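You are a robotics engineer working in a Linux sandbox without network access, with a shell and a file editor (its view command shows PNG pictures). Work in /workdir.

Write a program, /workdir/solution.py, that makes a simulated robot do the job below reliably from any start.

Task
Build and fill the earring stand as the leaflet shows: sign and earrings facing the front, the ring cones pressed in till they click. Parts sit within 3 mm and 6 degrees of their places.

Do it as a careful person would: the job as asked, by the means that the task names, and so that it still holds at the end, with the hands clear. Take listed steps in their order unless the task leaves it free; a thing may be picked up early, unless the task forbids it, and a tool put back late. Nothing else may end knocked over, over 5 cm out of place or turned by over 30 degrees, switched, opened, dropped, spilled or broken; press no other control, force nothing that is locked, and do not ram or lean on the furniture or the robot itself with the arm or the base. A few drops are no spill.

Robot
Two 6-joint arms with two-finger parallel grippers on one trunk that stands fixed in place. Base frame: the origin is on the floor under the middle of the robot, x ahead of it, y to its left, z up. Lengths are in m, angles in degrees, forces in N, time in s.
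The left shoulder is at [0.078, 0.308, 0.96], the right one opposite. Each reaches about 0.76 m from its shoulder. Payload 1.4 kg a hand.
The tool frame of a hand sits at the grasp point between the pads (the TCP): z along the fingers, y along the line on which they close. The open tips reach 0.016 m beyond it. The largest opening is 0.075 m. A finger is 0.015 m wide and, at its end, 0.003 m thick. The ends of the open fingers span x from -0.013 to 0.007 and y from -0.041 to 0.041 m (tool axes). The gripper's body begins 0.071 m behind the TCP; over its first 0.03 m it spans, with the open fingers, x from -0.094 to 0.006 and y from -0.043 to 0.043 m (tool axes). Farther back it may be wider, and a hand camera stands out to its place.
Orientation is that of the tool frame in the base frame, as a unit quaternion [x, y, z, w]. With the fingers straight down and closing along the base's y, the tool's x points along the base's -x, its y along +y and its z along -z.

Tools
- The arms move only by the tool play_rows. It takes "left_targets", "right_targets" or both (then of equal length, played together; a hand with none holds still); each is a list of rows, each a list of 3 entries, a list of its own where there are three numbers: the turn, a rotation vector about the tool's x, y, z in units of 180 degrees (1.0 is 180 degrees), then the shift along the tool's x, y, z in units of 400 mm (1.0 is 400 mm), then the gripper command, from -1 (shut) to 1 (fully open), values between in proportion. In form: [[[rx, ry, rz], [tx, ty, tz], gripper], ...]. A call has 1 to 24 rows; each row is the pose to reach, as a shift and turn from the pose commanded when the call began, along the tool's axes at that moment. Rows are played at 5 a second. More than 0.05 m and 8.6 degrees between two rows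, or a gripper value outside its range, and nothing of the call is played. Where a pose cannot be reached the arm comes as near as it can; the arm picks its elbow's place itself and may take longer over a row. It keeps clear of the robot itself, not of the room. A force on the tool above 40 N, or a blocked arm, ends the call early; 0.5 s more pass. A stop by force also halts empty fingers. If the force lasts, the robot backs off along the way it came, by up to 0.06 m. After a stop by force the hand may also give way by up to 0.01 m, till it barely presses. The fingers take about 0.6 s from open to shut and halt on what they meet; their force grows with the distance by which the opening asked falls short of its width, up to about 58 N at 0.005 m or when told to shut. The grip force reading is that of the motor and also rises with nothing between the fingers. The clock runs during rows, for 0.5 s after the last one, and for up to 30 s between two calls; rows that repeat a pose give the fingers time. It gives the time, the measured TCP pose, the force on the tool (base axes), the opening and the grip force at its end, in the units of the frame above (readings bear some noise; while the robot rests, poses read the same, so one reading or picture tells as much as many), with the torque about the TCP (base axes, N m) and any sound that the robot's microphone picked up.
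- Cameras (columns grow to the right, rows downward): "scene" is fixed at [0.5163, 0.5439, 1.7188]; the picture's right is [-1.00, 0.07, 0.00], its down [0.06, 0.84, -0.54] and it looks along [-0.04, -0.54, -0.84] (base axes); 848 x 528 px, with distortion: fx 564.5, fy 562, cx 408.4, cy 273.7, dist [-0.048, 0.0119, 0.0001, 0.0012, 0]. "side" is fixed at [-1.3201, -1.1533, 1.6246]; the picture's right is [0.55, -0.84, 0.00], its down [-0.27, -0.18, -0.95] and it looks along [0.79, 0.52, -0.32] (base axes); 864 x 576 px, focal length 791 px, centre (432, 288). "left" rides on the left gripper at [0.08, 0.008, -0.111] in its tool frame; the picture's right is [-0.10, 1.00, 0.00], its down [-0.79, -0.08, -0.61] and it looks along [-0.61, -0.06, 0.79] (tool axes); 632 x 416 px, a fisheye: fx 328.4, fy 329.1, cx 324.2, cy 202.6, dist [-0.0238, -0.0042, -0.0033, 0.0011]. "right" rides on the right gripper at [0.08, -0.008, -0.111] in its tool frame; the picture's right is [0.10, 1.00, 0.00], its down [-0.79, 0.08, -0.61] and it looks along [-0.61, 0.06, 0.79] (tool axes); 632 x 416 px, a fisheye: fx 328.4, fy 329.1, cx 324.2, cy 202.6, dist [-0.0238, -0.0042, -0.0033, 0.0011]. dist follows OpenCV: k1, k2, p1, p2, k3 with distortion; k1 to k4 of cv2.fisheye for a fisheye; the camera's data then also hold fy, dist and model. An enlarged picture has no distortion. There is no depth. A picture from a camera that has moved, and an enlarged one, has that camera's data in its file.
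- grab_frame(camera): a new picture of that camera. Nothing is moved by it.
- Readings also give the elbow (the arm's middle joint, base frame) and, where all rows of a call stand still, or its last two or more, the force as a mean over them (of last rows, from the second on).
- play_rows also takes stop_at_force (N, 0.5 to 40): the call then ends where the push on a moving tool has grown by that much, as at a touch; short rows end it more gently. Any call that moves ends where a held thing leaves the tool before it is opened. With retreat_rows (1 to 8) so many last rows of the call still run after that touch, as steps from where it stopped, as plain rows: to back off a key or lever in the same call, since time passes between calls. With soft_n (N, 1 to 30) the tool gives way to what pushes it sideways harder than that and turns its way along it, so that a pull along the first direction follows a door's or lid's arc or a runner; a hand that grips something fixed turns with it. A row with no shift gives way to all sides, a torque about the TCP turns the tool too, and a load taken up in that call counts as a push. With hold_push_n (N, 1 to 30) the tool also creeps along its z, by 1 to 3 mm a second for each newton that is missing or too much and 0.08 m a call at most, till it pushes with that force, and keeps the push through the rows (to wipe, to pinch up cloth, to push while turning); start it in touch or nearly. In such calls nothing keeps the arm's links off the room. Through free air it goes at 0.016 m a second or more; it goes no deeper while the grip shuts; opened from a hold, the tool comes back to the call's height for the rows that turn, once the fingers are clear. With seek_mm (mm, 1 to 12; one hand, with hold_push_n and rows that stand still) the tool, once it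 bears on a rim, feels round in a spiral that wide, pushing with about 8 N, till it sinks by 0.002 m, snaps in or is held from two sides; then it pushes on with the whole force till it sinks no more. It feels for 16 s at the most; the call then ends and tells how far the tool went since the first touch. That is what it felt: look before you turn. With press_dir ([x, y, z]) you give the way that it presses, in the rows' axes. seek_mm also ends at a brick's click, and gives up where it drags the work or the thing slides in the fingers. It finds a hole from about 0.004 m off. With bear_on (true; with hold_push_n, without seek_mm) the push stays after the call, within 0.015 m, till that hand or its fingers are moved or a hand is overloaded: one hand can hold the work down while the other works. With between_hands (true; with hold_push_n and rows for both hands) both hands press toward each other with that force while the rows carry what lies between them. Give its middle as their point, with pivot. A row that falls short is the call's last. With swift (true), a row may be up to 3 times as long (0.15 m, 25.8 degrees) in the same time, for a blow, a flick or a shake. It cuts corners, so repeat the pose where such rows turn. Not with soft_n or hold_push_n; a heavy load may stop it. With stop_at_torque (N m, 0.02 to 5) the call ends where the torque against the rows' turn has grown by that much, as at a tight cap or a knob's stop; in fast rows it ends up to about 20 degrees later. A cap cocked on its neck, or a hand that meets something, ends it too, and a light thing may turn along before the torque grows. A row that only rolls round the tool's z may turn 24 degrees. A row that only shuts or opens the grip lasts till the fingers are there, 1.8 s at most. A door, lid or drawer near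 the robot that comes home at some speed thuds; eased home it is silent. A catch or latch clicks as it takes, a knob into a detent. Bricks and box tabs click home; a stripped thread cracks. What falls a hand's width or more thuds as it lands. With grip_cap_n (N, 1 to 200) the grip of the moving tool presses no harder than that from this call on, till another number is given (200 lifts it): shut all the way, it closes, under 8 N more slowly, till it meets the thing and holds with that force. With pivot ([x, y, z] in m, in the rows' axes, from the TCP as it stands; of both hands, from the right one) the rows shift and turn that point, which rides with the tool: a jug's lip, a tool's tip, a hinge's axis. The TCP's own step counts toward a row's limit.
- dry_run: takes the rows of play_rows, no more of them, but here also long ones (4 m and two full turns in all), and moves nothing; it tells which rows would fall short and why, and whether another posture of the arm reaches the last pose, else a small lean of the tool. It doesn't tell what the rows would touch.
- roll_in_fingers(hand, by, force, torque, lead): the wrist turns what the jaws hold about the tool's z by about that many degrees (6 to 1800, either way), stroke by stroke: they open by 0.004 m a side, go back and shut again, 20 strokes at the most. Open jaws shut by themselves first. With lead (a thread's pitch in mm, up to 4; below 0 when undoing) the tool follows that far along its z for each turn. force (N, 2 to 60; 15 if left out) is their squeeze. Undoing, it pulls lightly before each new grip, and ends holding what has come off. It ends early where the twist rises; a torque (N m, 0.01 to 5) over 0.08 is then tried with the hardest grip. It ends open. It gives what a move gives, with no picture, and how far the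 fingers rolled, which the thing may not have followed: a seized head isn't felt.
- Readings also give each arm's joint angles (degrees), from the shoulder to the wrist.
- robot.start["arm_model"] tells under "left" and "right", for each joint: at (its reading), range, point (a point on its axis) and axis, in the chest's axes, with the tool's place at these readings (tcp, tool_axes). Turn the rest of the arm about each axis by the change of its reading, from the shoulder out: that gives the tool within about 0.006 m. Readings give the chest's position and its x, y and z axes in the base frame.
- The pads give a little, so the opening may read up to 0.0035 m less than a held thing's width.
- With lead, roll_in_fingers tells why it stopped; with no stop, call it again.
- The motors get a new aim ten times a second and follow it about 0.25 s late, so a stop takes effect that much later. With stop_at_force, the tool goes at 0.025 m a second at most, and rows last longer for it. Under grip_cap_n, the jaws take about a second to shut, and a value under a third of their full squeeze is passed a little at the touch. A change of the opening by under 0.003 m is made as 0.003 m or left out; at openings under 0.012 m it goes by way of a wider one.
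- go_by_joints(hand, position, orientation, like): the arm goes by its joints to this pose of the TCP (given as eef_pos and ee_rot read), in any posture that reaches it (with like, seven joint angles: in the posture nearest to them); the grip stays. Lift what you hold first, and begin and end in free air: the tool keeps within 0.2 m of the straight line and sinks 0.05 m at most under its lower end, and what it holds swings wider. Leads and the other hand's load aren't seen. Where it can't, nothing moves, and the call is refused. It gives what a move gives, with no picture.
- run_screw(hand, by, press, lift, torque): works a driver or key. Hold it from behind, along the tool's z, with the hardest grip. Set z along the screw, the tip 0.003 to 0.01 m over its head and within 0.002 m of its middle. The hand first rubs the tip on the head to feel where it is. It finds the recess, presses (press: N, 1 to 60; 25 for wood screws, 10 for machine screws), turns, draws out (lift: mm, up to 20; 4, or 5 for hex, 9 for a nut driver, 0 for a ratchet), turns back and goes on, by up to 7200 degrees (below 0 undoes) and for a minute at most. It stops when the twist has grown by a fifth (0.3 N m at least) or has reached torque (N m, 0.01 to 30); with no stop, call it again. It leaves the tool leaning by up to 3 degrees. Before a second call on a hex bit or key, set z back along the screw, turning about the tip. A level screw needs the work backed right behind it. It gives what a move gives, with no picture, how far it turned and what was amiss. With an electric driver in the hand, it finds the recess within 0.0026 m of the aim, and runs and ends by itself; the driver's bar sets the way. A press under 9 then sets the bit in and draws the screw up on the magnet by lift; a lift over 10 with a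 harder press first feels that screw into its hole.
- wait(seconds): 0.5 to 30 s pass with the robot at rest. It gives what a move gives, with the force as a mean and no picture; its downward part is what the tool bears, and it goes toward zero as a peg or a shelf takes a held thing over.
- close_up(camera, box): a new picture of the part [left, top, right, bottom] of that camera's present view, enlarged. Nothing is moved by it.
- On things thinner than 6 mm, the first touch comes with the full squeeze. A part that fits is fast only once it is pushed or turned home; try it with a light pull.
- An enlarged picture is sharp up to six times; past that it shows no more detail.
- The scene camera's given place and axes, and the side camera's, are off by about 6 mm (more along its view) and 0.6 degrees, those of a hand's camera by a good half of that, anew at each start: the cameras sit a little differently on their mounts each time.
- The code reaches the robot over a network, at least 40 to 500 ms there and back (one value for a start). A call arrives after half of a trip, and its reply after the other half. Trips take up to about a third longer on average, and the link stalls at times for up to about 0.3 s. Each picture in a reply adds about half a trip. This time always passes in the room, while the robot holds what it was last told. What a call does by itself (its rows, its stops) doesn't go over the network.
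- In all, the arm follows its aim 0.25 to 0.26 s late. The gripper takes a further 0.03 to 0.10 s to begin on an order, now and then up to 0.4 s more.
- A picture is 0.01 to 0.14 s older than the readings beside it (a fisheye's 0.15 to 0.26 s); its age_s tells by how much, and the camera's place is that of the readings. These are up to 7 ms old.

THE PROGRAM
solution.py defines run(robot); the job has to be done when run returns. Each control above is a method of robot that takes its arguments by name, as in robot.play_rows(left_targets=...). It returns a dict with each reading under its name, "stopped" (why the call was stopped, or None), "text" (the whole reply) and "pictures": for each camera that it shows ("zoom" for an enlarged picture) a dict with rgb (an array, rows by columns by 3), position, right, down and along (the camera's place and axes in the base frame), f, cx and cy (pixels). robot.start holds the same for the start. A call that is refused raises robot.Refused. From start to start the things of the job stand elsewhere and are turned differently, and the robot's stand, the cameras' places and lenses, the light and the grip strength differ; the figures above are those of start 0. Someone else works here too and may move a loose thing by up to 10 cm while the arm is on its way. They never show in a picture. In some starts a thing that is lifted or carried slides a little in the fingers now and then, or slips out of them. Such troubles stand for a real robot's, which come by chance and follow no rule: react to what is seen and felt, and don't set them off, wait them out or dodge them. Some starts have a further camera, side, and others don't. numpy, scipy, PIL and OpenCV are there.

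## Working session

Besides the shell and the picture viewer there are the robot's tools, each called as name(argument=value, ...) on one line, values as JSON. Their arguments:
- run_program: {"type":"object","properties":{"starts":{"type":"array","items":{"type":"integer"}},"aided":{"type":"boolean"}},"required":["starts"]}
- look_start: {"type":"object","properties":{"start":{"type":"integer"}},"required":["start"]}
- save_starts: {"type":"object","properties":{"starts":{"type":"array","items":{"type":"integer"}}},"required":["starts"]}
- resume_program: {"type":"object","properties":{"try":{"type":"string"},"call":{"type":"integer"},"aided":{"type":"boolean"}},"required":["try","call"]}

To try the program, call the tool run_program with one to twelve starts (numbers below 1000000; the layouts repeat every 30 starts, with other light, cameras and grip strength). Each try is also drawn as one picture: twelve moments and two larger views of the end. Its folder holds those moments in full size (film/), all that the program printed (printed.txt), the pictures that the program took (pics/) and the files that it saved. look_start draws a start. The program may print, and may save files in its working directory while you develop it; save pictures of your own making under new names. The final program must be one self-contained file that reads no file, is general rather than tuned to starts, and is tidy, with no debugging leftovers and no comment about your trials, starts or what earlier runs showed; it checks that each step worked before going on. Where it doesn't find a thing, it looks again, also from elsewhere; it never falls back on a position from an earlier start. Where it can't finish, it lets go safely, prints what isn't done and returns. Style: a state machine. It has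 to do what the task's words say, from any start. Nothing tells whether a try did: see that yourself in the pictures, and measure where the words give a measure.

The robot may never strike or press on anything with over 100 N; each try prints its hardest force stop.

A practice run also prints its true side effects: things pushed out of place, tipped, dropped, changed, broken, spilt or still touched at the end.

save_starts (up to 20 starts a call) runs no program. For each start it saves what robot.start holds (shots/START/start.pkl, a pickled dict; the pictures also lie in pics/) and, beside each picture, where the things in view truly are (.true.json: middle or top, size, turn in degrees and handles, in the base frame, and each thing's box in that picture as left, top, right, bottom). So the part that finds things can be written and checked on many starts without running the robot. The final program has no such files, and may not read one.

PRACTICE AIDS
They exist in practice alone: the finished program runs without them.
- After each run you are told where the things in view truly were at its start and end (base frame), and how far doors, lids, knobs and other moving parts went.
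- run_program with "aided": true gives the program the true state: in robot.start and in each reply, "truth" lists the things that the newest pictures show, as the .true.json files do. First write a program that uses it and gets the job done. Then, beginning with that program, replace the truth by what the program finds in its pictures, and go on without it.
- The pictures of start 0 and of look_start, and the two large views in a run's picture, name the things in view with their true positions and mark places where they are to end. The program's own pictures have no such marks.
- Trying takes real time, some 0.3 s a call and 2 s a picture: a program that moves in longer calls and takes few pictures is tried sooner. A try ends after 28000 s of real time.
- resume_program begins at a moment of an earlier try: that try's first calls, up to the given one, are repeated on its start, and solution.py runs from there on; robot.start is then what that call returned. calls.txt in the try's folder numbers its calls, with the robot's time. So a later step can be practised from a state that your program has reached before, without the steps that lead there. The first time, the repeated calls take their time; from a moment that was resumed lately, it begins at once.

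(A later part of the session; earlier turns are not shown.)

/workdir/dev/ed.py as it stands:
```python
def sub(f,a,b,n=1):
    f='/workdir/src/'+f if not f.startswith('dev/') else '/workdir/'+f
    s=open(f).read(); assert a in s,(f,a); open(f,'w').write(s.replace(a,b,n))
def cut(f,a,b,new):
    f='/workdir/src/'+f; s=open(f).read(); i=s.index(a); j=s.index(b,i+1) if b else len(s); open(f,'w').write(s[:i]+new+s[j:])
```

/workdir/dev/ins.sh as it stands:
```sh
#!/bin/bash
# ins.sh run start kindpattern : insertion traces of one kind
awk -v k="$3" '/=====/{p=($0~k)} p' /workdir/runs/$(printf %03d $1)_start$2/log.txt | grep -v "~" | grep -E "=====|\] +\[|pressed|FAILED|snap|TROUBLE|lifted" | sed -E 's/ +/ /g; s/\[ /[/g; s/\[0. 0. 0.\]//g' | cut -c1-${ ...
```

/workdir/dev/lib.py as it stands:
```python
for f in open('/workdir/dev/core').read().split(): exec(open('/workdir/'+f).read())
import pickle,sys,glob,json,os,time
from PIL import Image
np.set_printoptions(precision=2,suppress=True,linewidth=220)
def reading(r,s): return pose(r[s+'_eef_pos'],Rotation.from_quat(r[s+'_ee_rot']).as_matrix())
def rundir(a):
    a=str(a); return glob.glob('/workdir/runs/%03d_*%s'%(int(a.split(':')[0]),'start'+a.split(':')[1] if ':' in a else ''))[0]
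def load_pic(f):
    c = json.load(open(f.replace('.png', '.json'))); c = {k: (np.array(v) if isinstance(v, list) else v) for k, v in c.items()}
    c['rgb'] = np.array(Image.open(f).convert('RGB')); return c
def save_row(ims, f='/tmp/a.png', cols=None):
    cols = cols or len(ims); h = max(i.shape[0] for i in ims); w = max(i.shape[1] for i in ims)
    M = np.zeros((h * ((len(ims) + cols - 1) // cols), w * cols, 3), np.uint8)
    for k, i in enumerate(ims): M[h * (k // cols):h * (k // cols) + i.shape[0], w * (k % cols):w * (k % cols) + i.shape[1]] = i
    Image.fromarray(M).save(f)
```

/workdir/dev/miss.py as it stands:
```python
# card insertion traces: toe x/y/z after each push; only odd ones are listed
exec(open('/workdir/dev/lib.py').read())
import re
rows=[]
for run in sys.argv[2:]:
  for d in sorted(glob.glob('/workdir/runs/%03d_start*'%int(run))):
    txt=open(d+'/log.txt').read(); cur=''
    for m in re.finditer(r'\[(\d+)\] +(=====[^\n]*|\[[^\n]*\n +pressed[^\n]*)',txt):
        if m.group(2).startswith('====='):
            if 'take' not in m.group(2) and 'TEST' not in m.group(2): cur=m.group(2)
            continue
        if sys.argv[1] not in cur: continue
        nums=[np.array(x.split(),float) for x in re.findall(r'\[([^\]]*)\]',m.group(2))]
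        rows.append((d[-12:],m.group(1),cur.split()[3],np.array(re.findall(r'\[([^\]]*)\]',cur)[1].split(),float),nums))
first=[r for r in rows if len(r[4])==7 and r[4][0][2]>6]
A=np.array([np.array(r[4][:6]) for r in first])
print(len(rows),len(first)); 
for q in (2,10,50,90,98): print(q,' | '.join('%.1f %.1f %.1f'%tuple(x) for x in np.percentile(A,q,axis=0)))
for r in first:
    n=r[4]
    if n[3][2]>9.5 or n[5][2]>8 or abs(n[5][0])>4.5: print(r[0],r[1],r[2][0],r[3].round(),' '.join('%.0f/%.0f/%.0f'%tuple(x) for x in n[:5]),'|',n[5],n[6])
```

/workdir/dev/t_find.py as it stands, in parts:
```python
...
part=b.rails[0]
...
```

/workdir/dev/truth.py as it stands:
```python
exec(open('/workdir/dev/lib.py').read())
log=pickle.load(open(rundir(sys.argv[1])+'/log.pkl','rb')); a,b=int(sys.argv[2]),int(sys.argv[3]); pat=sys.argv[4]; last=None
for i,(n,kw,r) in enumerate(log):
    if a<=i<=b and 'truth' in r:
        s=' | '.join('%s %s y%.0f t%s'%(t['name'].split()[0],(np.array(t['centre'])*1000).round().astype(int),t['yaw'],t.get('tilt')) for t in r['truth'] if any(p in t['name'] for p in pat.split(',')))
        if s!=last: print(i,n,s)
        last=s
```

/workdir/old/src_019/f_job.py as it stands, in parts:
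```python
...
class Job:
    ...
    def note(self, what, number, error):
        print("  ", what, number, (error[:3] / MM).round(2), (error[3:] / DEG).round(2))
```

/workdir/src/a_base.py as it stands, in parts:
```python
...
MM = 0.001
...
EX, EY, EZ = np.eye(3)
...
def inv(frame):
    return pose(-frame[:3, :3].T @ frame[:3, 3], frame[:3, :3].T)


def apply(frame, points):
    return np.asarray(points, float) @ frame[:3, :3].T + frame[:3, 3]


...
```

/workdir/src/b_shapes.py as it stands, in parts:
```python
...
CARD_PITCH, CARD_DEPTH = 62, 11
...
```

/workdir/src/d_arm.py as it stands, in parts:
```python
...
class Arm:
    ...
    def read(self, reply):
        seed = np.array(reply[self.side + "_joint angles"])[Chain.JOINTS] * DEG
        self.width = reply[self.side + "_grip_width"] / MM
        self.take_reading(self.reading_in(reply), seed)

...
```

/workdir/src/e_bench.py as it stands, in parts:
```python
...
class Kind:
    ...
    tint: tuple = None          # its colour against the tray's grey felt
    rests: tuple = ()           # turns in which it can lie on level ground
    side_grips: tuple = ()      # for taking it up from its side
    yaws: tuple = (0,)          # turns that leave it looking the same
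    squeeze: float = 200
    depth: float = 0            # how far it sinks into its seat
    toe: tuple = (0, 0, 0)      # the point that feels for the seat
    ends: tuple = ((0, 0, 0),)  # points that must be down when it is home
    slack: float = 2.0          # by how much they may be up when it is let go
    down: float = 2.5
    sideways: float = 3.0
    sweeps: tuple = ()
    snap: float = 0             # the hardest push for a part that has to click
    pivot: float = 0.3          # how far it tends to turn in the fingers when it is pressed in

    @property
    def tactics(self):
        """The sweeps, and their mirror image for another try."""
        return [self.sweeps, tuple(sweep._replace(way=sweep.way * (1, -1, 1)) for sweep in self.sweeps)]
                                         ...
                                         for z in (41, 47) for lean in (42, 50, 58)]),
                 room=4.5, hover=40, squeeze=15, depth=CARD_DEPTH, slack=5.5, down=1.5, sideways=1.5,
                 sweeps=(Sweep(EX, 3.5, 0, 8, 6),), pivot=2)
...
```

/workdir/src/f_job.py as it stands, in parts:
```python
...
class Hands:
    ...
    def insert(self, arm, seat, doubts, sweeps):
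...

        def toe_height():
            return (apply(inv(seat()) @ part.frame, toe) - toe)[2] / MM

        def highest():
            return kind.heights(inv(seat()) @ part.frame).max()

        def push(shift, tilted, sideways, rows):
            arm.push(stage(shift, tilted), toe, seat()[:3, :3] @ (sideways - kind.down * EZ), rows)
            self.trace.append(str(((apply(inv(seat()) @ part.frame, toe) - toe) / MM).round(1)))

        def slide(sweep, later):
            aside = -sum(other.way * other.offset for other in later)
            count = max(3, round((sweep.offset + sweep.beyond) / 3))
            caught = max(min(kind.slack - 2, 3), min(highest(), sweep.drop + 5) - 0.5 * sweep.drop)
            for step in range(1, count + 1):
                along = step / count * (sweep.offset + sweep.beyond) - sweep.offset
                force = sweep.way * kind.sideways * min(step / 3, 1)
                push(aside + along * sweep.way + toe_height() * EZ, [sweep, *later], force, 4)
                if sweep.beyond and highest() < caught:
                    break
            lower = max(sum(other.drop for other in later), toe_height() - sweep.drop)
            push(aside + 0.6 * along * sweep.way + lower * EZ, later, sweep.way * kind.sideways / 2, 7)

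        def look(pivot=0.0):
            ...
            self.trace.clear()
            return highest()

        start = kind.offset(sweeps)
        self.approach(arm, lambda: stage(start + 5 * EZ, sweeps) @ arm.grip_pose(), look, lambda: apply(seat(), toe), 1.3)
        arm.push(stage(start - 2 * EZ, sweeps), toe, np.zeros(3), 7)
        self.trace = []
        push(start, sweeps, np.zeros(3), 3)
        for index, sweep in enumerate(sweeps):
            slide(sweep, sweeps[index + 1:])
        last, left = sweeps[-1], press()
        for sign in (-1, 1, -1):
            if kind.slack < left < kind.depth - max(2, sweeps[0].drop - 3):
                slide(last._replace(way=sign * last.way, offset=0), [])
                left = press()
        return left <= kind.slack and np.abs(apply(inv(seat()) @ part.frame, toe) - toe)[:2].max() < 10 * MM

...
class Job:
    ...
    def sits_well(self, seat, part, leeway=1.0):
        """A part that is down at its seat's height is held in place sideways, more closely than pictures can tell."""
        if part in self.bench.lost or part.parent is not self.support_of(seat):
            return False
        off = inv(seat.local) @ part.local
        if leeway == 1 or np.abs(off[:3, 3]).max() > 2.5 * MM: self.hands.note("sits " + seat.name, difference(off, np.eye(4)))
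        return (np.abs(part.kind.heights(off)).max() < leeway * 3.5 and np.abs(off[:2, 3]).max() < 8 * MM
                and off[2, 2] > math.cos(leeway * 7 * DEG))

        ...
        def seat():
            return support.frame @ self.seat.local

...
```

```bash
cd /workdir; dev/ins.sh 29 124 card | head -12; sed -i 's/len(r\[4\])==7/len(r[4])==8/; s/r\[4\]\[:6\]/r[4][:7]/; s/n\[5\]\[2\]>8 or abs(n\[5\]\[0\])>4.5/n[6][2]>8 or abs(n[6][0])>4.5/; s/n\[:5\])/n[:6])/; s/n\[5\],n\[6\])/n[6],n[7])/' dev/miss.py;  python dev/miss.py card 27 28 29
```

```text
[357] ===== fit_in card right [0.77 0. -0.64] [481.8 -116.8 849.6] [-4. 0. 41.]
[365] hover [3.4 2.5 1. ] [0.4 0. -0.2]
[368] hover [-1.2 -2.2 -1.1] [-0. 0.2 -0.3]
[371] hover [-0.5 -0.1 0.6] [0. -0.1 0.2]
[373] grip 43.5 [0.1 -1. -1.3] [-0.2 -0. 0. ]
[375] lifted [2.5 -1.6 14.5] [-0.1 -0.5 -0.1]
[385] hover [-0.6 -1.1 0.6] [0. 0.6 -0.2]
[398] [-1.3 0.6 10.8] [-0.5 -0.1 10.4] [-0. -1.9 7.1] [1.2 -1.8 5.3] [2. 0.6 1.6] [2. 0.5 1.3]
 pressed [0.9 -0.2 0.1] [0.1 -0.3 0.1]
[403] sits red card of the top row [-0.5 -0.2 0.1] [-0. -0.1 0. ]
[403] ===== fit_in card right [0.67 0. -0.74] [482.8 -54.5 849.9] [-4. 0. 41.]
[409] hover [1.1 -2.2 -0.7] [-0. 0.2 0. ]
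222 220
2 -4.3 -0.9 7.7 | -3.5 -1.5 5.2 | -2.3 -2.2 3.3 | -0.6 -2.1 0.7 | -0.7 -1.7 -0.9 | -1.0 -1.4 -1.0 | -1.0 -1.2 -0.1
10 -3.9 -0.5 10.2 | -3.2 -0.8 10.1 | -1.2 -1.7 5.7 | 0.3 -1.7 3.2 | -0.1 -0.8 -0.4 | -0.5 -0.6 -0.6 | -0.4 -0.9 0.0
50 -3.1 0.3 11.1 | -2.3 -0.1 11.0 | 0.1 -0.8 9.1 | 1.2 -1.0 6.7 | 0.8 0.4 0.6 | 0.5 0.6 0.2 | 0.3 -0.4 0.2
90 -2.1 1.2 11.6 | -1.3 0.8 11.7 | 1.1 0.4 11.5 | 2.3 -0.1 10.4 | 2.9 1.4 3.8 | 2.5 1.7 1.4 | 1.8 0.1 0.7
98 -1.3 1.7 12.1 | -0.7 1.4 12.0 | 2.0 1.2 12.1 | 4.7 1.2 11.3 | 7.6 2.5 10.9 | 6.9 3.2 9.9 | 7.2 0.7 8.5
/027_start83 631 r [435.  80. 823.] -3/1/12 -2/1/12 1/-0/11 1/-0/10 0/0/1 -0/0/1 | [-0.9 -1.4  1. ] [ 0.2 -0.6  0.8]
/027_start83 668 r [394. -44. 796.] -4/-1/12 -3/-1/12 1/-1/12 2/-1/11 3/-0/2 2/1/1 | [ 1.8 -0.6  0.2] [ 0.5 -0.7  0.7]
/027_start83 750 r [397.  79. 795.] -3/-0/12 -2/-1/12 0/-2/10 1/-2/10 -0/1/1 0/0/1 | [ 0.5 -0.7  0.3] [-0.2  1.1  0.4]
028_start102 439 r [468. -45. 849.] -3/-1/11 -2/-1/11 -1/-0/11 2/-2/10 0/0/1 0/0/0 | [ 0.3 -0.5  0.1] [ 0.1 -0.5 -0.1]
028_start102 476 r [470.  17. 849.] -4/-0/11 -3/-0/11 1/-2/10 1/-2/10 0/-1/1 -0/0/0 | [-0.1 -0.6  0.1] [0.1 0.2 0.5]
028_start102 636 r [431.  80. 821.] -4/2/11 -3/1/11 2/-0/11 2/-1/11 1/0/10 -1/0/0 | [-0.1 -0.5  0.1] [0.1 1.3 0.2]
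028_start102 678 r [392. -44. 794.] -3/0/12 -2/0/12 -1/0/12 2/-1/10 -0/-0/2 1/-0/1 | [ 0.3 -0.6  0.3] [-0.1  0.5  0.1]
/028_start61 458 r [472.  18. 850.] -3/1/11 -2/1/11 2/0/11 5/1/11 7/2/11 7/3/10 | [ 7.8  0.8 11.1] [ 0.8 -1.3  0.4]
/028_start61 757 r [396.  80. 794.] -4/0/11 -3/0/11 -0/-1/10 1/-1/10 0/-0/0 -0/0/-0 | [-0.3 -0.7  0.4] [-0.2  0.2  0.1]
/028_start67 716 r [391. -70. 794.] 0/0/10 0/1/10 2/-0/10 7/0/11 8/2/7 7/3/4 | [ 4.9 -0.1  1. ] [ 0.6 -0.1 -0.1]
/028_start67 753 r [391.  -7. 794.] -2/1/10 -1/0/10 -0/0/10 5/0/11 8/2/10 8/4/9 | [ 7.   0.7 10.6] [ 0.4 -1.4  0.1]
/028_start70 500 r [465.  34. 849.] -4/0/11 -3/0/11 0/-1/9 2/-1/10 1/1/9 -2/1/-0 | [ 0.1 -0.4  0.4] [0.1 0.3 0.4]
/028_start70 591 r [467. 157. 850.] -4/-1/10 -2/-0/10 2/-3/9 2/-2/8 1/1/0 1/1/-0 | [ 5.1 -0.6  0.3] [ 0.4 -0.8 -0.2]
/028_start80 622 r [427. -67. 822.] -3/-0/11 -3/-1/12 1/-1/12 1/-2/10 -0/1/2 0/-0/1 | [ 0.1 -0.5  0.3] [0.3 0.2 0.7]
/028_start81 674 r [434.  82. 822.] -2/0/10 -2/-0/10 1/-1/10 2/-2/6 7/0/4 7/1/4 | [ 7.3 -0.7  4.2] [ 0.2 -2.3 -0.5]
/028_start92 391 r [474.  21. 848.] -4/-1/11 -3/-0/11 -2/-1/11 2/-2/11 2/1/9 -0/0/0 | [ 0.5 -0.4  0.1] [0.1 0.4 0.3]
/028_start92 429 r [475.  83. 848.] -3/1/11 -3/-0/11 2/-2/10 2/-2/10 3/-2/1 2/-1/0 | [ 1.8 -0.4  0.3] [ 0.8 -0.2  0.6]
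/028_start94 538 r [443. -63. 821.] -5/2/11 -3/-0/11 -1/0/11 2/0/10 3/1/1 4/2/-0 | [ 3.8 -0.4  0.3] [ 0.4 -0.4  0.1]
/028_start94 612 r [ 404. -125.  793.] -4/-0/11 -3/-1/11 -1/-0/11 2/0/10 2/1/0 2/0/-0 | [ 1.6 -0.5  0.1] [ 0.2 -0.1  0.2]
/028_start94 648 r [404. -63. 793.] -3/0/11 -2/0/11 1/1/12 2/-0/10 2/1/1 2/1/0 | [ 2.4 -0.4  0.4] [0.3 0.  0. ]
/028_start96 580 r [427.  85. 821.] -3/-0/12 -3/0/12 -1/-0/11 1/-1/10 -1/-1/1 0/-2/1 | [-0.1 -0.7  0.3] [ 0.  -0.5  0.2]
029_start121 844 r [392.  83. 793.] -3/-0/10 -2/-1/10 -1/-1/10 6/-2/10 8/-0/10 8/0/10 | [ 8.9 -0.  10.6] [-0.1 -1.7 -0.5]
029_start123 371 r [469. -32. 848.] -3/1/12 -3/0/12 -2/-0/12 2/-0/11 1/-1/4 1/-1/-0 | [-0.1 -0.9 -0.6] [0.2 1.4 0.1]
029_start123 694 r [394.  30. 792.] -4/0/11 -3/-0/11 0/1/12 2/-1/10 0/0/1 0/1/1 | [ 0.1 -0.7  0.3] [ 0.  -0.5  0.4]
029_start123 734 r [394.  93. 792.] -3/0/11 -2/0/11 3/-0/12 5/-0/11 6/1/11 6/2/10 | [ 6.4  0.4 11.3] [ 0.1 -0.5  0.2]
029_start124 439 r [483. -54. 850.] -4/0/11 -4/-0/11 -2/-1/11 2/-1/10 0/1/1 0/2/0 | [ 0.3 -0.5  0.1] [0.2 1.  0.4]
029_start124 611 r [445.   8. 822.] -4/-0/11 -3/0/11 2/-0/11 2/-1/10 1/2/1 1/2/-0 | [ 0.6 -0.4  0.1] [0.3 2.3 0.1]
029_start124 652 r [ 407. -116.  795.] -4/-0/12 -4/-0/12 -0/-0/12 1/-1/10 0/1/1 0/0/-0 | [-0.1 -0.4  0. ] [0.2 1.1 0.4]
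029_start124 693 r [407. -54. 794.] -3/0/12 -2/-0/12 -1/-0/11 5/3/12 8/4/12 10/4/10 | [ 9.  -0.7 -1.7] [-0.2 -0.7  0.1]
029_start125 565 r [470.  -6. 849.] -3/0/11 -3/0/11 -2/-0/11 3/-1/11 4/1/11 1/1/2 | [ 0.7 -0.5 -0.1] [0.2 3.4 0.7]
029_start125 712 r [ 390. -128.  793.] -3/0/11 -2/-0/12 -0/-1/12 2/-1/12 4/-0/10 1/-0/0 | [ 0.1 -0.6  0.1] [0.3 2.5 0. ]
029_start126 711 l [440. 148. 821.] -4/-1/11 -3/-0/11 -2/-0/10 0/-0/11 2/-4/6 2/-2/3 | [0.3 0.3 1.3] [-0.7  3.6 -0.6]
029_start126 826 r [402. 146. 793.] -4/0/11 -3/0/10 2/-2/10 3/-1/10 6/0/7 6/1/6 | [ 3.  -0.2  5.2] [-0.   5.7  0. ]
029_start127 698 r [ 391. -140.  795.] -4/0/10 -2/-1/10 -0/-0/11 6/1/10 11/4/10 11/4/9 | [ 7.8 -0.4 -0.1] [ 0.  -0.2 -0.5]
029_start128 428 r [467. -43. 849.] -3/-1/12 -3/-0/13 1/-1/13 2/-0/12 5/-1/11 4/-1/4 | [ 0.2 -1.   4. ] [0.4 3.7 0.2]
029_start128 553 r [468.  83. 849.] -4/0/12 -3/-0/12 -1/-1/12 4/-1/13 6/2/12 6/3/12 | [ 6.4  1.  12.1] [ 0.5 -1.5 -0.1]
029_start128 656 r [430.  20. 822.] -4/-0/11 -3/-0/11 -2/-0/11 2/-1/10 1/-2/0 0/-1/0 | [ 0.1 -0.4  0.3] [-0.3  0.5  0.1]
029_start128 698 r [429.  82. 822.] -3/-0/11 -2/-1/11 0/-1/10 2/-1/10 2/0/10 0/-1/0 | [ 0.2 -0.4 -0.1] [-0.2  0.7  0.2]
029_start130 493 r [463.  28. 849.] -4/1/12 -3/0/12 -1/1/12 2/-1/10 0/1/2 -0/2/1 | [ 0.5 -0.2  0.2] [ 0.1 -1.1 -0.4]
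029_start130 578 r [465. 153. 850.] -4/0/13 -3/-2/12 1/-2/12 2/-3/11 3/-0/12 0/-0/2 | [ 0.4 -0.6 -0.1] [-0.1  1.7  0.1]
029_start131 776 r [398.  69. 793.] -4/-0/12 -3/-0/11 0/-0/12 1/-1/11 -1/1/1 -1/1/-0 | [-0.1 -0.7  0.2] [-0.3 -0.5  0.3]
```

```bash
cd /workdir; cat > dev/miss2.py <<'EOF'
exec(open('/workdir/dev/lib.py').read())
import re
W={'cheek':(1,1,14),'rail':(0,-1,11),'sign':(0,-1,30),'card':(0,1,11),'ring':(0,1,11)}
R={k:[] for k in W}
for run in sys.argv[1:]:
  for d in sorted(glob.glob('/workdir/runs/%03d_start*'%int(run))):
    txt=open(d+'/log.txt').read(); cur=''; fresh=True
    for m in re.finditer(r'\[(\d+)\] +(=====[^\n]*|hover|FAILED|\[[^\n]*\n +pressed[^\n]*)',txt):
        g=m.group(2)
        if g=='hover': fresh=True; continue
        if g=='FAILED': R[k][-1][2]=False; continue
        if g.startswith('====='):
            if 'take' not in g and 'TEST' not in g: cur=g
            continue
        k=cur.split()[2]
        if not fresh or k not in W: continue
        fresh=False
        R[k].append([d[-8:]+':'+m.group(1),[np.array(x.split(),float) for x in re.findall(r'\[([^\]]*)\]',g)],True])
for k,(ax,sg,depth) in W.items():
    v=R[k]; print(k,len(v),'failed',sum(not ok for _,_,ok in v))
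    for name,n,ok in v:
        over=any(sg*n[i][ax]>4 and n[i][2]>depth-3 for i in (3,4))
        if over or not ok: print('   ',name,'ok' if ok else 'FAIL','over' if over else '',' '.join('%.0f/%.0f/%.0f'%tuple(x) for x in n[:-2])[:110],'|',n[-2])
EOF
python dev/miss2.py 27 28 29
```

```text
cheek 55 failed 0
    _start80:143 ok over -2/-2/14 -3/1/14 -4/5/13 -4/6/12 -4/3/8 -3/1/8 -1/0/8 2/-0/8 2/1/2 1/2/2 | [ 1.9 -0.6  1.7]
    start121:145 ok over -1/-4/16 -2/-2/15 -4/4/12 -4/4/12 -6/3/7 -5/0/7 1/1/8 3/1/6 2/-1/3 2/-0/2 | [3.4 0.6 2.5]
rail 83 failed 6
    start102:314 ok over 1/-4/10 0/-5/10 -2/-4/10 -6/-4/8 -4/-4/5 -1/-1/5 -2/3/1 -2/2/0 -2/0/0 | [-0.6  0.6  0.2]
    _start70:255 FAIL  4/-6/10 3/-5/9 -1/-5/9 -3/-5/8 -0/-7/7 -0/-4/8 -0/-0/8 -1/2/8 -1/7/8 1/4/2 2/-1/2 | [0.9 0.5 3.3]
    _start80:237 FAIL  2/-3/10 1/-4/10 -1/-5/10 -4/-4/9 -2/-1/8 0/4/7 -0/7/5 0/10/5 0/10/2 -0/8/3 -0/2/3 | [ 0.4 -0.8  3.9]
    _start80:285 ok over 3/6/10 1/5/10 -1/4/9 -4/4/9 -1/5/8 -1/3/9 -2/-2/9 -2/-9/10 -3/-10/0 -2/-8/-1 -1/-1/-1 | [ 0.2 -0.6  0.7]
    _start80:384 ok over 2/-4/10 1/-3/10 -1/-3/10 -4/-3/10 -4/-2/5 -3/0/5 -3/4/1 -3/4/0 -3/1/-0 | [-0.7  0.8 -0. ]
    _start94:152 ok over 4/-4/11 2/-3/11 2/-4/10 -5/-5/9 -2/-3/5 -2/-0/5 -2/5/5 -2/10/1 -1/8/-0 -0/3/-0 | [0.2 0.3 0.4]
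    _start96:249 ok over 4/-4/12 1/-2/11 -2/-3/11 -5/-3/11 -2/-4/10 -1/-2/11 -2/3/12 -4/9/9 -3/10/8 -4/8/6 -2/4/4 | [-1.4  2.4  3.4]
    start121:282 FAIL  2/-5/9 1/-4/9 -0/-3/9 -3/-7/4 -2/-5/4 -1/-2/5 -1/3/5 -2/10/5 -1/12/5 -1/11/3 1/4/2 | [0.3 5.4 2.6]
    start124:253 ok over 2/-5/10 1/-5/10 -1/-5/10 -5/-4/10 -4/-5/4 -3/-2/4 -3/1/4 -3/7/0 -3/5/-1 -2/-0/-1 | [-0.2  0.1  1.2]
    start124:298 ok over 3/-3/10 1/-4/10 -2/-4/9 -5/-3/9 -2/0/6 -1/2/6 -2/5/-1 -2/3/-2 -3/1/-2 | [-0.4  0.7  0.2]
    start125:300 ok over 1/-4/11 1/-4/11 -1/-3/10 -5/-4/9 -3/-7/8 -4/1/5 -3/2/5 -2/0/4 | [-0.  -1.   5.5]
    start126:264 FAIL over 4/-5/10 2/-4/10 -4/-5/10 -5/-6/9 -1/-7/8 -0/-5/8 -2/1/9 -3/6/6 -1/4/5 0/-1/3 | [ 0.8 -0.   3.7]
    start126:312 ok over 2/2/10 0/3/10 -1/3/10 -5/2/9 -5/2/4 -1/-3/3 -1/-7/-1 -1/-6/-1 -2/-4/-1 | [-0.3 -0.8  0.1]
    start127:314 FAIL  4/-4/10 2/-6/10 1/-6/10 -3/-7/9 -3/-7/8 1/-4/7 1/-1/7 1/2/7 0/6/5 1/3/2 -1/0/2 | [ 0.6 -0.4  3.6]
    start129:225 ok over 2/-3/11 1/-4/11 -4/-3/10 -5/-2/9 -1/-0/9 -0/3/9 -1/8/3 -1/5/1 -1/3/1 | [-0.5  1.4  0.7]
    start130:268 FAIL over 2/-4/10 0/-3/10 -4/-4/9 -5/-4/9 -3/-4/9 -1/-3/9 -2/1/9 -2/7/6 -1/5/4 -0/0/3 | [0.9 0.4 3.2]
sign 33 failed 3
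    start102:369 FAIL  2/-3/29 -5/0/24 -9/-3/18 -12/-4/17 -10/-3/17 -7/1/18 -5/7/18 -4/11/17 -4/14/17 -4/15/17 -4/17/17 -3/18/17 -3/2 | [-1.7  0.7 14.3]
    _start67:383 FAIL  5/-3/28 3/-4/28 -5/1/15 -6/-3/16 -4/-4/15 -0/2/16 -0/7/15 -0/13/14 0/14/13 0/16/14 0/18/14 0/19/14 0/21/14 0/2 | [ 0.7 -2.5 18. ]
    _start94:309 FAIL  4/-3/29 2/-4/29 -6/-0/22 -13/-3/17 -11/-4/15 -6/3/15 -5/7/15 -4/11/15 -3/14/14 -3/16/14 -3/18/14 -3/20/14 -3/2 | [-1.7  1.3 11. ]
card 222 failed 8
    _start61:458 FAIL over -3/1/11 -2/1/11 2/0/11 5/1/11 7/2/11 7/3/10 | [ 7.8  0.8 11.1]
    _start67:716 ok over 0/0/10 0/1/10 2/-0/10 7/0/11 8/2/7 7/3/4 | [ 4.9 -0.1  1. ]
    _start67:753 FAIL over -2/1/10 -1/0/10 -0/0/10 5/0/11 8/2/10 8/4/9 | [ 7.   0.7 10.6]
    _start81:638 FAIL  -3/0/8 -2/-0/6 -1/-0/5 -0/-0/5 4/1/4 4/1/2 | [3.5 0.2 3.2]
    _start81:656 FAIL  -4/1/11 -2/0/11 0/-0/8 2/-1/5 5/1/4 4/2/3 | [ 4.4 -0.5  3.8]
    _start81:674 FAIL  -2/0/10 -2/-0/10 1/-1/10 2/-2/6 7/0/4 7/1/4 | [ 7.3 -0.7  4.2]
    start121:844 FAIL over -3/-0/10 -2/-1/10 -1/-1/10 6/-2/10 8/-0/10 8/0/10 | [ 8.9 -0.  10.6]
    start123:734 FAIL over -3/0/11 -2/0/11 3/-0/12 5/-0/11 6/1/11 6/2/10 | [ 6.4  0.4 11.3]
    start124:693 ok over -3/0/12 -2/-0/12 -1/-0/11 5/3/12 8/4/12 10/4/10 | [ 9.  -0.7 -1.7]
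    start125:565 ok over -3/0/11 -3/0/11 -2/-0/11 3/-1/11 4/1/11 1/1/2 | [ 0.7 -0.5 -0.1]
    start125:712 ok over -3/0/11 -2/-0/12 -0/-1/12 2/-1/12 4/-0/10 1/-0/0 | [ 0.1 -0.6  0.1]
    start127:698 ok over -4/0/10 -2/-1/10 -0/-0/11 6/1/10 11/4/10 11/4/9 | [ 7.8 -0.4 -0.1]
    start128:428 ok over -3/-1/12 -3/-0/13 1/-1/13 2/-0/12 5/-1/11 4/-1/4 | [ 0.2 -1.   4. ]
    start128:553 FAIL over -4/0/12 -3/-0/12 -1/-1/12 4/-1/13 6/2/12 6/3/12 | [ 6.4  1.  12.1]
ring 52 failed 8
    _start83:792 FAIL  4/1/10 3/-0/10 1/-1/9 0/-1/9 2/0/9 4/0/9 | [ 3.2  0.9 10.2]
    _start83:815 FAIL  4/0/9 2/-1/9 2/-1/9 -1/-1/8 0/0/9 2/-0/10 | [ 2.4 -0.2  9.9]
    _start83:833 FAIL  5/1/9 3/-0/9 2/-1/9 1/-1/9 2/0/9 3/0/10 | [ 3.7  0.1 10. ]
    _start83:853 FAIL  3/1/9 2/0/9 1/-0/9 -0/-0/9 1/1/10 3/1/9 | [3.  0.5 9.8]
    _start83:871 FAIL  5/1/9 3/-0/9 2/-1/9 0/-1/9 1/-0/9 4/0/9 | [4.2 0.5 9.8]
    _start85:820 FAIL  4/-1/8 2/-2/8 0/-3/8 -0/-3/7 0/-1/7 2/-1/7 | [ 3.4 -0.6 10.3]
    _start85:902 FAIL  2/-2/7 1/-2/7 1/-2/7 -0/-3/6 1/1/6 2/1/5 | [ 3.3 -0.2  9.7]
    start126:918 FAIL  -7/1/10 -6/2/10 -5/2/9 -1/2/9 -2/-1/9 -3/-1/9 | [-0.5  2.4 10.6]
```

```bash
cd /workdir; cat > /tmp/e.py <<'EOF'
exec(open('/workdir/dev/ed.py').read())
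sub('e_bench.py','''    slack: float = 2.0          # by how much they may be up when it is let go
''','''    slack: float = 2.0          # by how much they may be up when it is let go
    ledge: float = 8.0          # how far beside its seat the toe is safe from falling off
''')
sub('e_bench.py','''depth=CARD_DEPTH, slack=5.5, down=1.5''','''depth=CARD_DEPTH, slack=5.5, ledge=4.3, down=1.5''')
sub('f_job.py','''        def toe_height():
            return (apply(inv(seat()) @ part.frame, toe) - toe)[2] / MM
''','''        def toe_offset():
            return (apply(inv(seat()) @ part.frame, toe) - toe) / MM

        def missed(sweep):
            return toe_offset() @ sweep.way > sweep.beyond + kind.ledge and toe_offset()[2] > kind.depth - 3
''')
sub('f_job.py','''                push(aside + along * sweep.way + toe_height() * EZ, [sweep, *later], force, 4)
                if sweep.beyond and highest() < caught:
                    break
            lower = max(sum(other.drop for other in later), toe_height() - sweep.drop)
            push(aside + 0.6 * along * sweep.way + lower * EZ, later, sweep.way * kind.sideways / 2, 7)
''','''                push(aside + along * sweep.way + toe_offset()[2] * EZ, [sweep, *later], force, 4)
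                if missed(sweep):
                    return False
                if sweep.beyond and highest() < caught:
                    break
            lower = max(sum(other.drop for other in later), toe_offset()[2] - sweep.drop)
            push(aside + 0.6 * along * sweep.way + lower * EZ, later, sweep.way * kind.sideways / 2, 7)
            return not missed(sweep)
''')
sub('f_job.py','''        for index, sweep in enumerate(sweeps):
            slide(sweep, sweeps[index + 1:])
''','''        if not all(slide(sweep, sweeps[index + 1:]) for index, sweep in enumerate(sweeps)):
            self.note(" ".join(self.trace) + "\\n      pressed MISSED", np.r_[toe_offset() * MM, 0, 0, 0])
            return False
''')
sub('f_job.py','''np.abs(apply(inv(seat()) @ part.frame, toe) - toe)[:2].max() < 10 * MM''','''np.abs(toe_offset()[:2]).max() < kind.ledge + 2''')
sub('f_job.py','''np.abs(off[:2, 3]).max() < 8 * MM''','''np.abs(off[:2, 3]).max() < part.kind.ledge * MM''')
EOF
python /tmp/e.py; cat dev/t_surveys.py dev/t_find.py dev/sv.py dev/show.py; grep -n "look00" runs/029_start129/log.txt | head
```

```text
exec(open('/workdir/dev/sv.py').read())
import warnings; warnings.simplefilter('ignore')
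Bench.note=lambda *a:None
for d in sorted(glob.glob('/workdir/runs/%03d_start*'%int(sys.argv[1]))):
    run='%d:%s'%(int(sys.argv[1]),d.split('start')[1]); ns=(3,4,5,6); s0=int(run.split(':')[1])
    b,_=load_look(run,3); sights=[load_look(run,n)[1] for n in ns]; sights=[s._replace(grey=b.grey_in(s)) for s in sights]
    log=pickle.load(open(d+'/log.pkl','rb')); tr=log[0][2]['truth']; sg=[t for t in tr if 'sign' in t['name']][0]
    T=[(np.array(t['centre'])-sg['centre'])*1000+(-2,355,25) for t in tr if 'rail' in t['name']]
    part=b.rails[0]; t0=time.time()
    middles = [apply(inv(b.tray.frame), sight.camera.frame[:3, 3])[1] / MM for sight in sights]
    found=b.search(sights,part,[((-250, 200), (max(y - 260, -600), min(y + 260, 600))) for y in middles],4)
    C=[(e,apply(inv(b.tray.frame)@f,np.mean(RAIL.bounds,0))/MM,f) for e,f in found]
    good=[max([e for e,c,_ in C if np.linalg.norm(c-t)<12],default=0) for t in T]
    false=[(e,c) for e,c,f in C if all(RAIL.distance(apply(inv(g),apply(f,np.mean(RAIL.boxes,1))),.03)>.02 for _,k,g in C if any(np.linalg.norm(k-t)<12 for t in T)) and all(np.linalg.norm(c-t)>12 for t in T)]
    e,c=max(false,key=lambda x:x[0],default=(0,np.zeros(3)))
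    print(run,'true',np.round(good),'false %.0f'%e,c.round() if e>5 else '','%.0fs'%(time.time()-t0),flush=True)
exec(open('/workdir/dev/sv.py').read())
Bench.note=lambda *a:None
run=sys.argv[1]; ns=[int(n) for n in sys.argv[2:]]
b,_=load_look(run,ns[0]); sights=[load_look(run,n)[1] for n in ns]
sights=[s._replace(grey=b.grey_in(s)) for s in sights]
for r in b.rails:
    if r not in b.lost: b.lost.append(r)
part=b.rails[0]
middles = [apply(inv(b.tray.frame), sight.camera.frame[:3, 3])[1] / MM for sight in sights]
regions = [((-250, 200), (max(y - 260, -600), min(y + 260, 600))) for y in middles]
tp=Bench.try_pose; out=[]
def try_pose(self,s,p,f,d,st=1500):
    fit,fr=tp(self,s,p,f,d,st); c=apply(inv(b.tray.frame)@fr,np.mean(RAIL.bounds,0))/MM
    col=np.concatenate([colours_at(x,apply(fr,RAIL.points),b.resting(p)+[Body(RAIL,fr)])-x.grey for x in s]); m=np.median(col,0)
    out.append((fit.evidence,'%s up %.1f yaw %.0f | %.2f/%d ev %.0f col %.2f (%.2f %.2f %.2f) clear %.0f'%(c.round(),fr[2,2],math.atan2(fr[1,1],fr[0,1])/DEG%180,*fit.agreement(),fit.evidence,b.colour_credit(s,p,fr),m[0]-m[1],m[2]-m[1],m.mean(),b.clearance(apply(fr,RAIL.points),p)),c)); return fit,fr
Bench.try_pose=try_pose
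b.search(sights,part,regions,4); seen=[]
for e,t,c in sorted(out,key=lambda x:-x[0]):
    if all(np.linalg.norm(c-k)>25 for k in seen) and len(seen)<9: print(t); seen.append(c)
if os.environ.get('AT'):
    x,y,z,yaw=map(float,os.environ['AT'].split(','))
    print('near:'); [print(t) for e,t,c in sorted(out,key=lambda x:-x[0]) if np.linalg.norm(c[:2]-(x,y))<70][:0]
    out.clear(); fit,fr=b.try_pose(sights,part,b.tray.frame@at(x,y,z,turned(yaw+90)),spread((4,6,1),(1,1,2)),3000); print('true',out[0][1])
    ims=[]
    for s in sights[:2]:
        f=Finder(s,b.tray.frame,regions[0],b.resting(part),RAIL_KIND.tint); ims.append((s.views[0].rgb*(0.3+0.7*f.unexplained[...,None])*1.5).clip(0,255).astype(np.uint8))
    save_row(ims)
    for s,rg in zip(sights[:2],regions):
        f=Finder(s,b.tray.frame,rg,b.resting(part),RAIL_KIND.tint); e=top_edges(RAIL,laid_down(RAIL,np.eye(3)))
        print([(round(sc/length_of(e),2),(apply(inv(b.tray.frame),p[:3,3])/MM).round()[:2].tolist()) for sc,p in f.best(e,range(0,180,2),8)])
exec(open('/workdir/dev/lib.py').read())
def load_survey(s,run=24):
    d=pickle.load(open(rundir('%d:%d'%(run,s))+'/survey.pkl','rb')); out=[]
    for (vs,cam),mount in zip(d['sights'],d['mounts']):
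        views=[]
        for v in vs:
            x=View.__new__(View); vars(x).update(v); x.rgb=x.rgb.astype(np.float32); x.tone=cv2.GaussianBlur(x.rgb,(0,0),0.7)+20; views.append(x)
        out.append(Sight(views,Body(None,cam),hand_screen(inv(mount),75)))
    b=Bench(d['tray'],[]); return b,[x._replace(grey=b.grey_in(x)) for x in out]
def true_rails(s):
    T={}
    for f in glob.glob(f'/workdir/shots/{s%30}/pics/*.true.json'):
        d=json.load(open(f))
        for t in (d if isinstance(d,list) else d.get('things',d)): T[(t['name'],tuple(np.round(t['centre'],3)))]=t
    sign=[k for k in T if 'sign' in k[0]]; o=np.array(sign[0][1])+[0.002,-0.355,0]; o[2]=0.752
    return [((np.array(k[1])-o)*1000,t['yaw'],t.get('tilt') or 0) for k,t in T.items() if 'rail' in k[0]]

def load_look(run,n):
    """A recorded look: bench and sight."""
    d=rundir(run); L=pickle.load(open(d+'/look%03d.pkl'%n,'rb')); log=pickle.load(open(d+'/log.pkl','rb'))
    k=sum(len(r['pictures']) for _,_,r in log[1:L['call']+1]); files=sorted(f for f in glob.glob(d+'/pics/*.png') if not os.path.basename(f).startswith('000'))
    views=[View(load_pic(f)) for f in files[k-len(L['views']):k]]
    b=Bench(L['tray'],[]); pool=[b.base,b.sign]+b.cheeks+b.cones+b.cards+b.rails
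    for name,frame,colour,held in L['parts']:
        p=next(p for p in pool if p.name==name); pool.remove(p); p.rest_on(b.tray,frame); p.colour=colour
    b.lost=pool
    s=Sight(views,Body(None,L['camera']),hand_screen(inv(L['mount']),L['width']))
    return b,s
import sys,glob
from PIL import Image
d=glob.glob('/workdir/runs/%03d_*%s'%(int(sys.argv[1].split(':')[0]),'start'+sys.argv[1].split(':')[1] if ':' in sys.argv[1] else ''))[0]
sc=float(sys.argv[2]); ims=[Image.open(f'{d}/look{int(n):03d}.jpg') for n in sys.argv[3:]]
ims=[i.resize((int(i.width*sc),int(i.height*sc)),Image.LANCZOS) for i in ims]
w=max(i.width for i in ims);h=max(i.height for i in ims); cols=max(1,1600//w)
M=Image.new('RGB',(w*min(cols,len(ims)),h*((len(ims)+cols-1)//cols)))
for k,i in enumerate(ims): M.paste(i,(w*(k%cols),h*(k//cols)))
M.save('/tmp/a.png')
1:[6]      look001 l 0.74/669 cam 9.0 3.9  0.2s
2:[11]      look002 r 0.69/570 cam 15.1 0.3  0.1s
3:[13]      look003 r 0.67/589 cam 11.9 1.6  0.1s
4:[15]      look004 r 0.69/459 cam 8.7 1.5  0.1s
5:[18]      look005 l 0.72/553 cam 12.3 1.0  0.1s
6:[20]      look006 l 0.77/500 cam 8.5 0.6  0.1s
29:[25]      look007 r 0.68/864 cam 19.0 3.0 cheek 0.74/355 moved 0.8 0.3 0.6s
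30:[28]      look008 r 0.66/903 cam 2.5 0.3 cheek 0.72/335 moved 0.9 0.2 0.6s
34:[35]      look009 r 0.63/841 cam 2.2 0.3 cheek 0.60/261 moved 2.2 0.1 0.5s
```

```bash
cd /workdir; cat dev/lib.py | head -20; grep "found" runs/029_start129/log.txt | head -8; python dev/truth.py 29:129 0 1 rail; python dev/show.py 29:129 1.2 3 4 5 6
```

```text
for f in open('/workdir/dev/core').read().split(): exec(open('/workdir/'+f).read())
import pickle,sys,glob,json,os,time
from PIL import Image
np.set_printoptions(precision=2,suppress=True,linewidth=220)
def reading(r,s): return pose(r[s+'_eef_pos'],Rotation.from_quat(r[s+'_ee_rot']).as_matrix())
def rundir(a):
    a=str(a); return glob.glob('/workdir/runs/%03d_*%s'%(int(a.split(':')[0]),'start'+a.split(':')[1] if ':' in a else ''))[0]
def load_pic(f):
    c = json.load(open(f.replace('.png', '.json'))); c = {k: (np.array(v) if isinstance(v, list) else v) for k, v in c.items()}
    c['rgb'] = np.array(Image.open(f).convert('RGB')); return c
def save_row(ims, f='/tmp/a.png', cols=None):
    cols = cols or len(ims); h = max(i.shape[0] for i in ims); w = max(i.shape[1] for i in ims)
    M = np.zeros((h * ((len(ims) + cols - 1) // cols), w * cols, 3), np.uint8)
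    for k, i in enumerate(ims): M[h * (k // cols):h * (k // cols) + i.shape[0], w * (k % cols):w * (k % cols) + i.shape[1]] = i
    Image.fromarray(M).save(f)
[20]       ~found? rail 128.97 [418. -45. 763.] [ 0.  0. -1.] 
[20]       ~found rail 128.97 [266. -43. 762.] [ 0. -0. -1.] 
[20]       ~found? rail 90.93 [418. -45. 763.] [ 0.  0. -1.] 
[20]       ~found rail 90.93 [239. 257. 765.] [ 1. -1. 14.] 
[20]       ~found? rail 36.91 [418. -45. 763.] [ 0.  0. -1.] 
[20]       ~found rail 36.91 [207. -88. 761.] [ 1.  4. -1.] 
0 start slotted [245 250 763] y105 t0 | slotted [275 -50 763] y-90 t0 | slotted [ 400 -482  751] y8 t0
```

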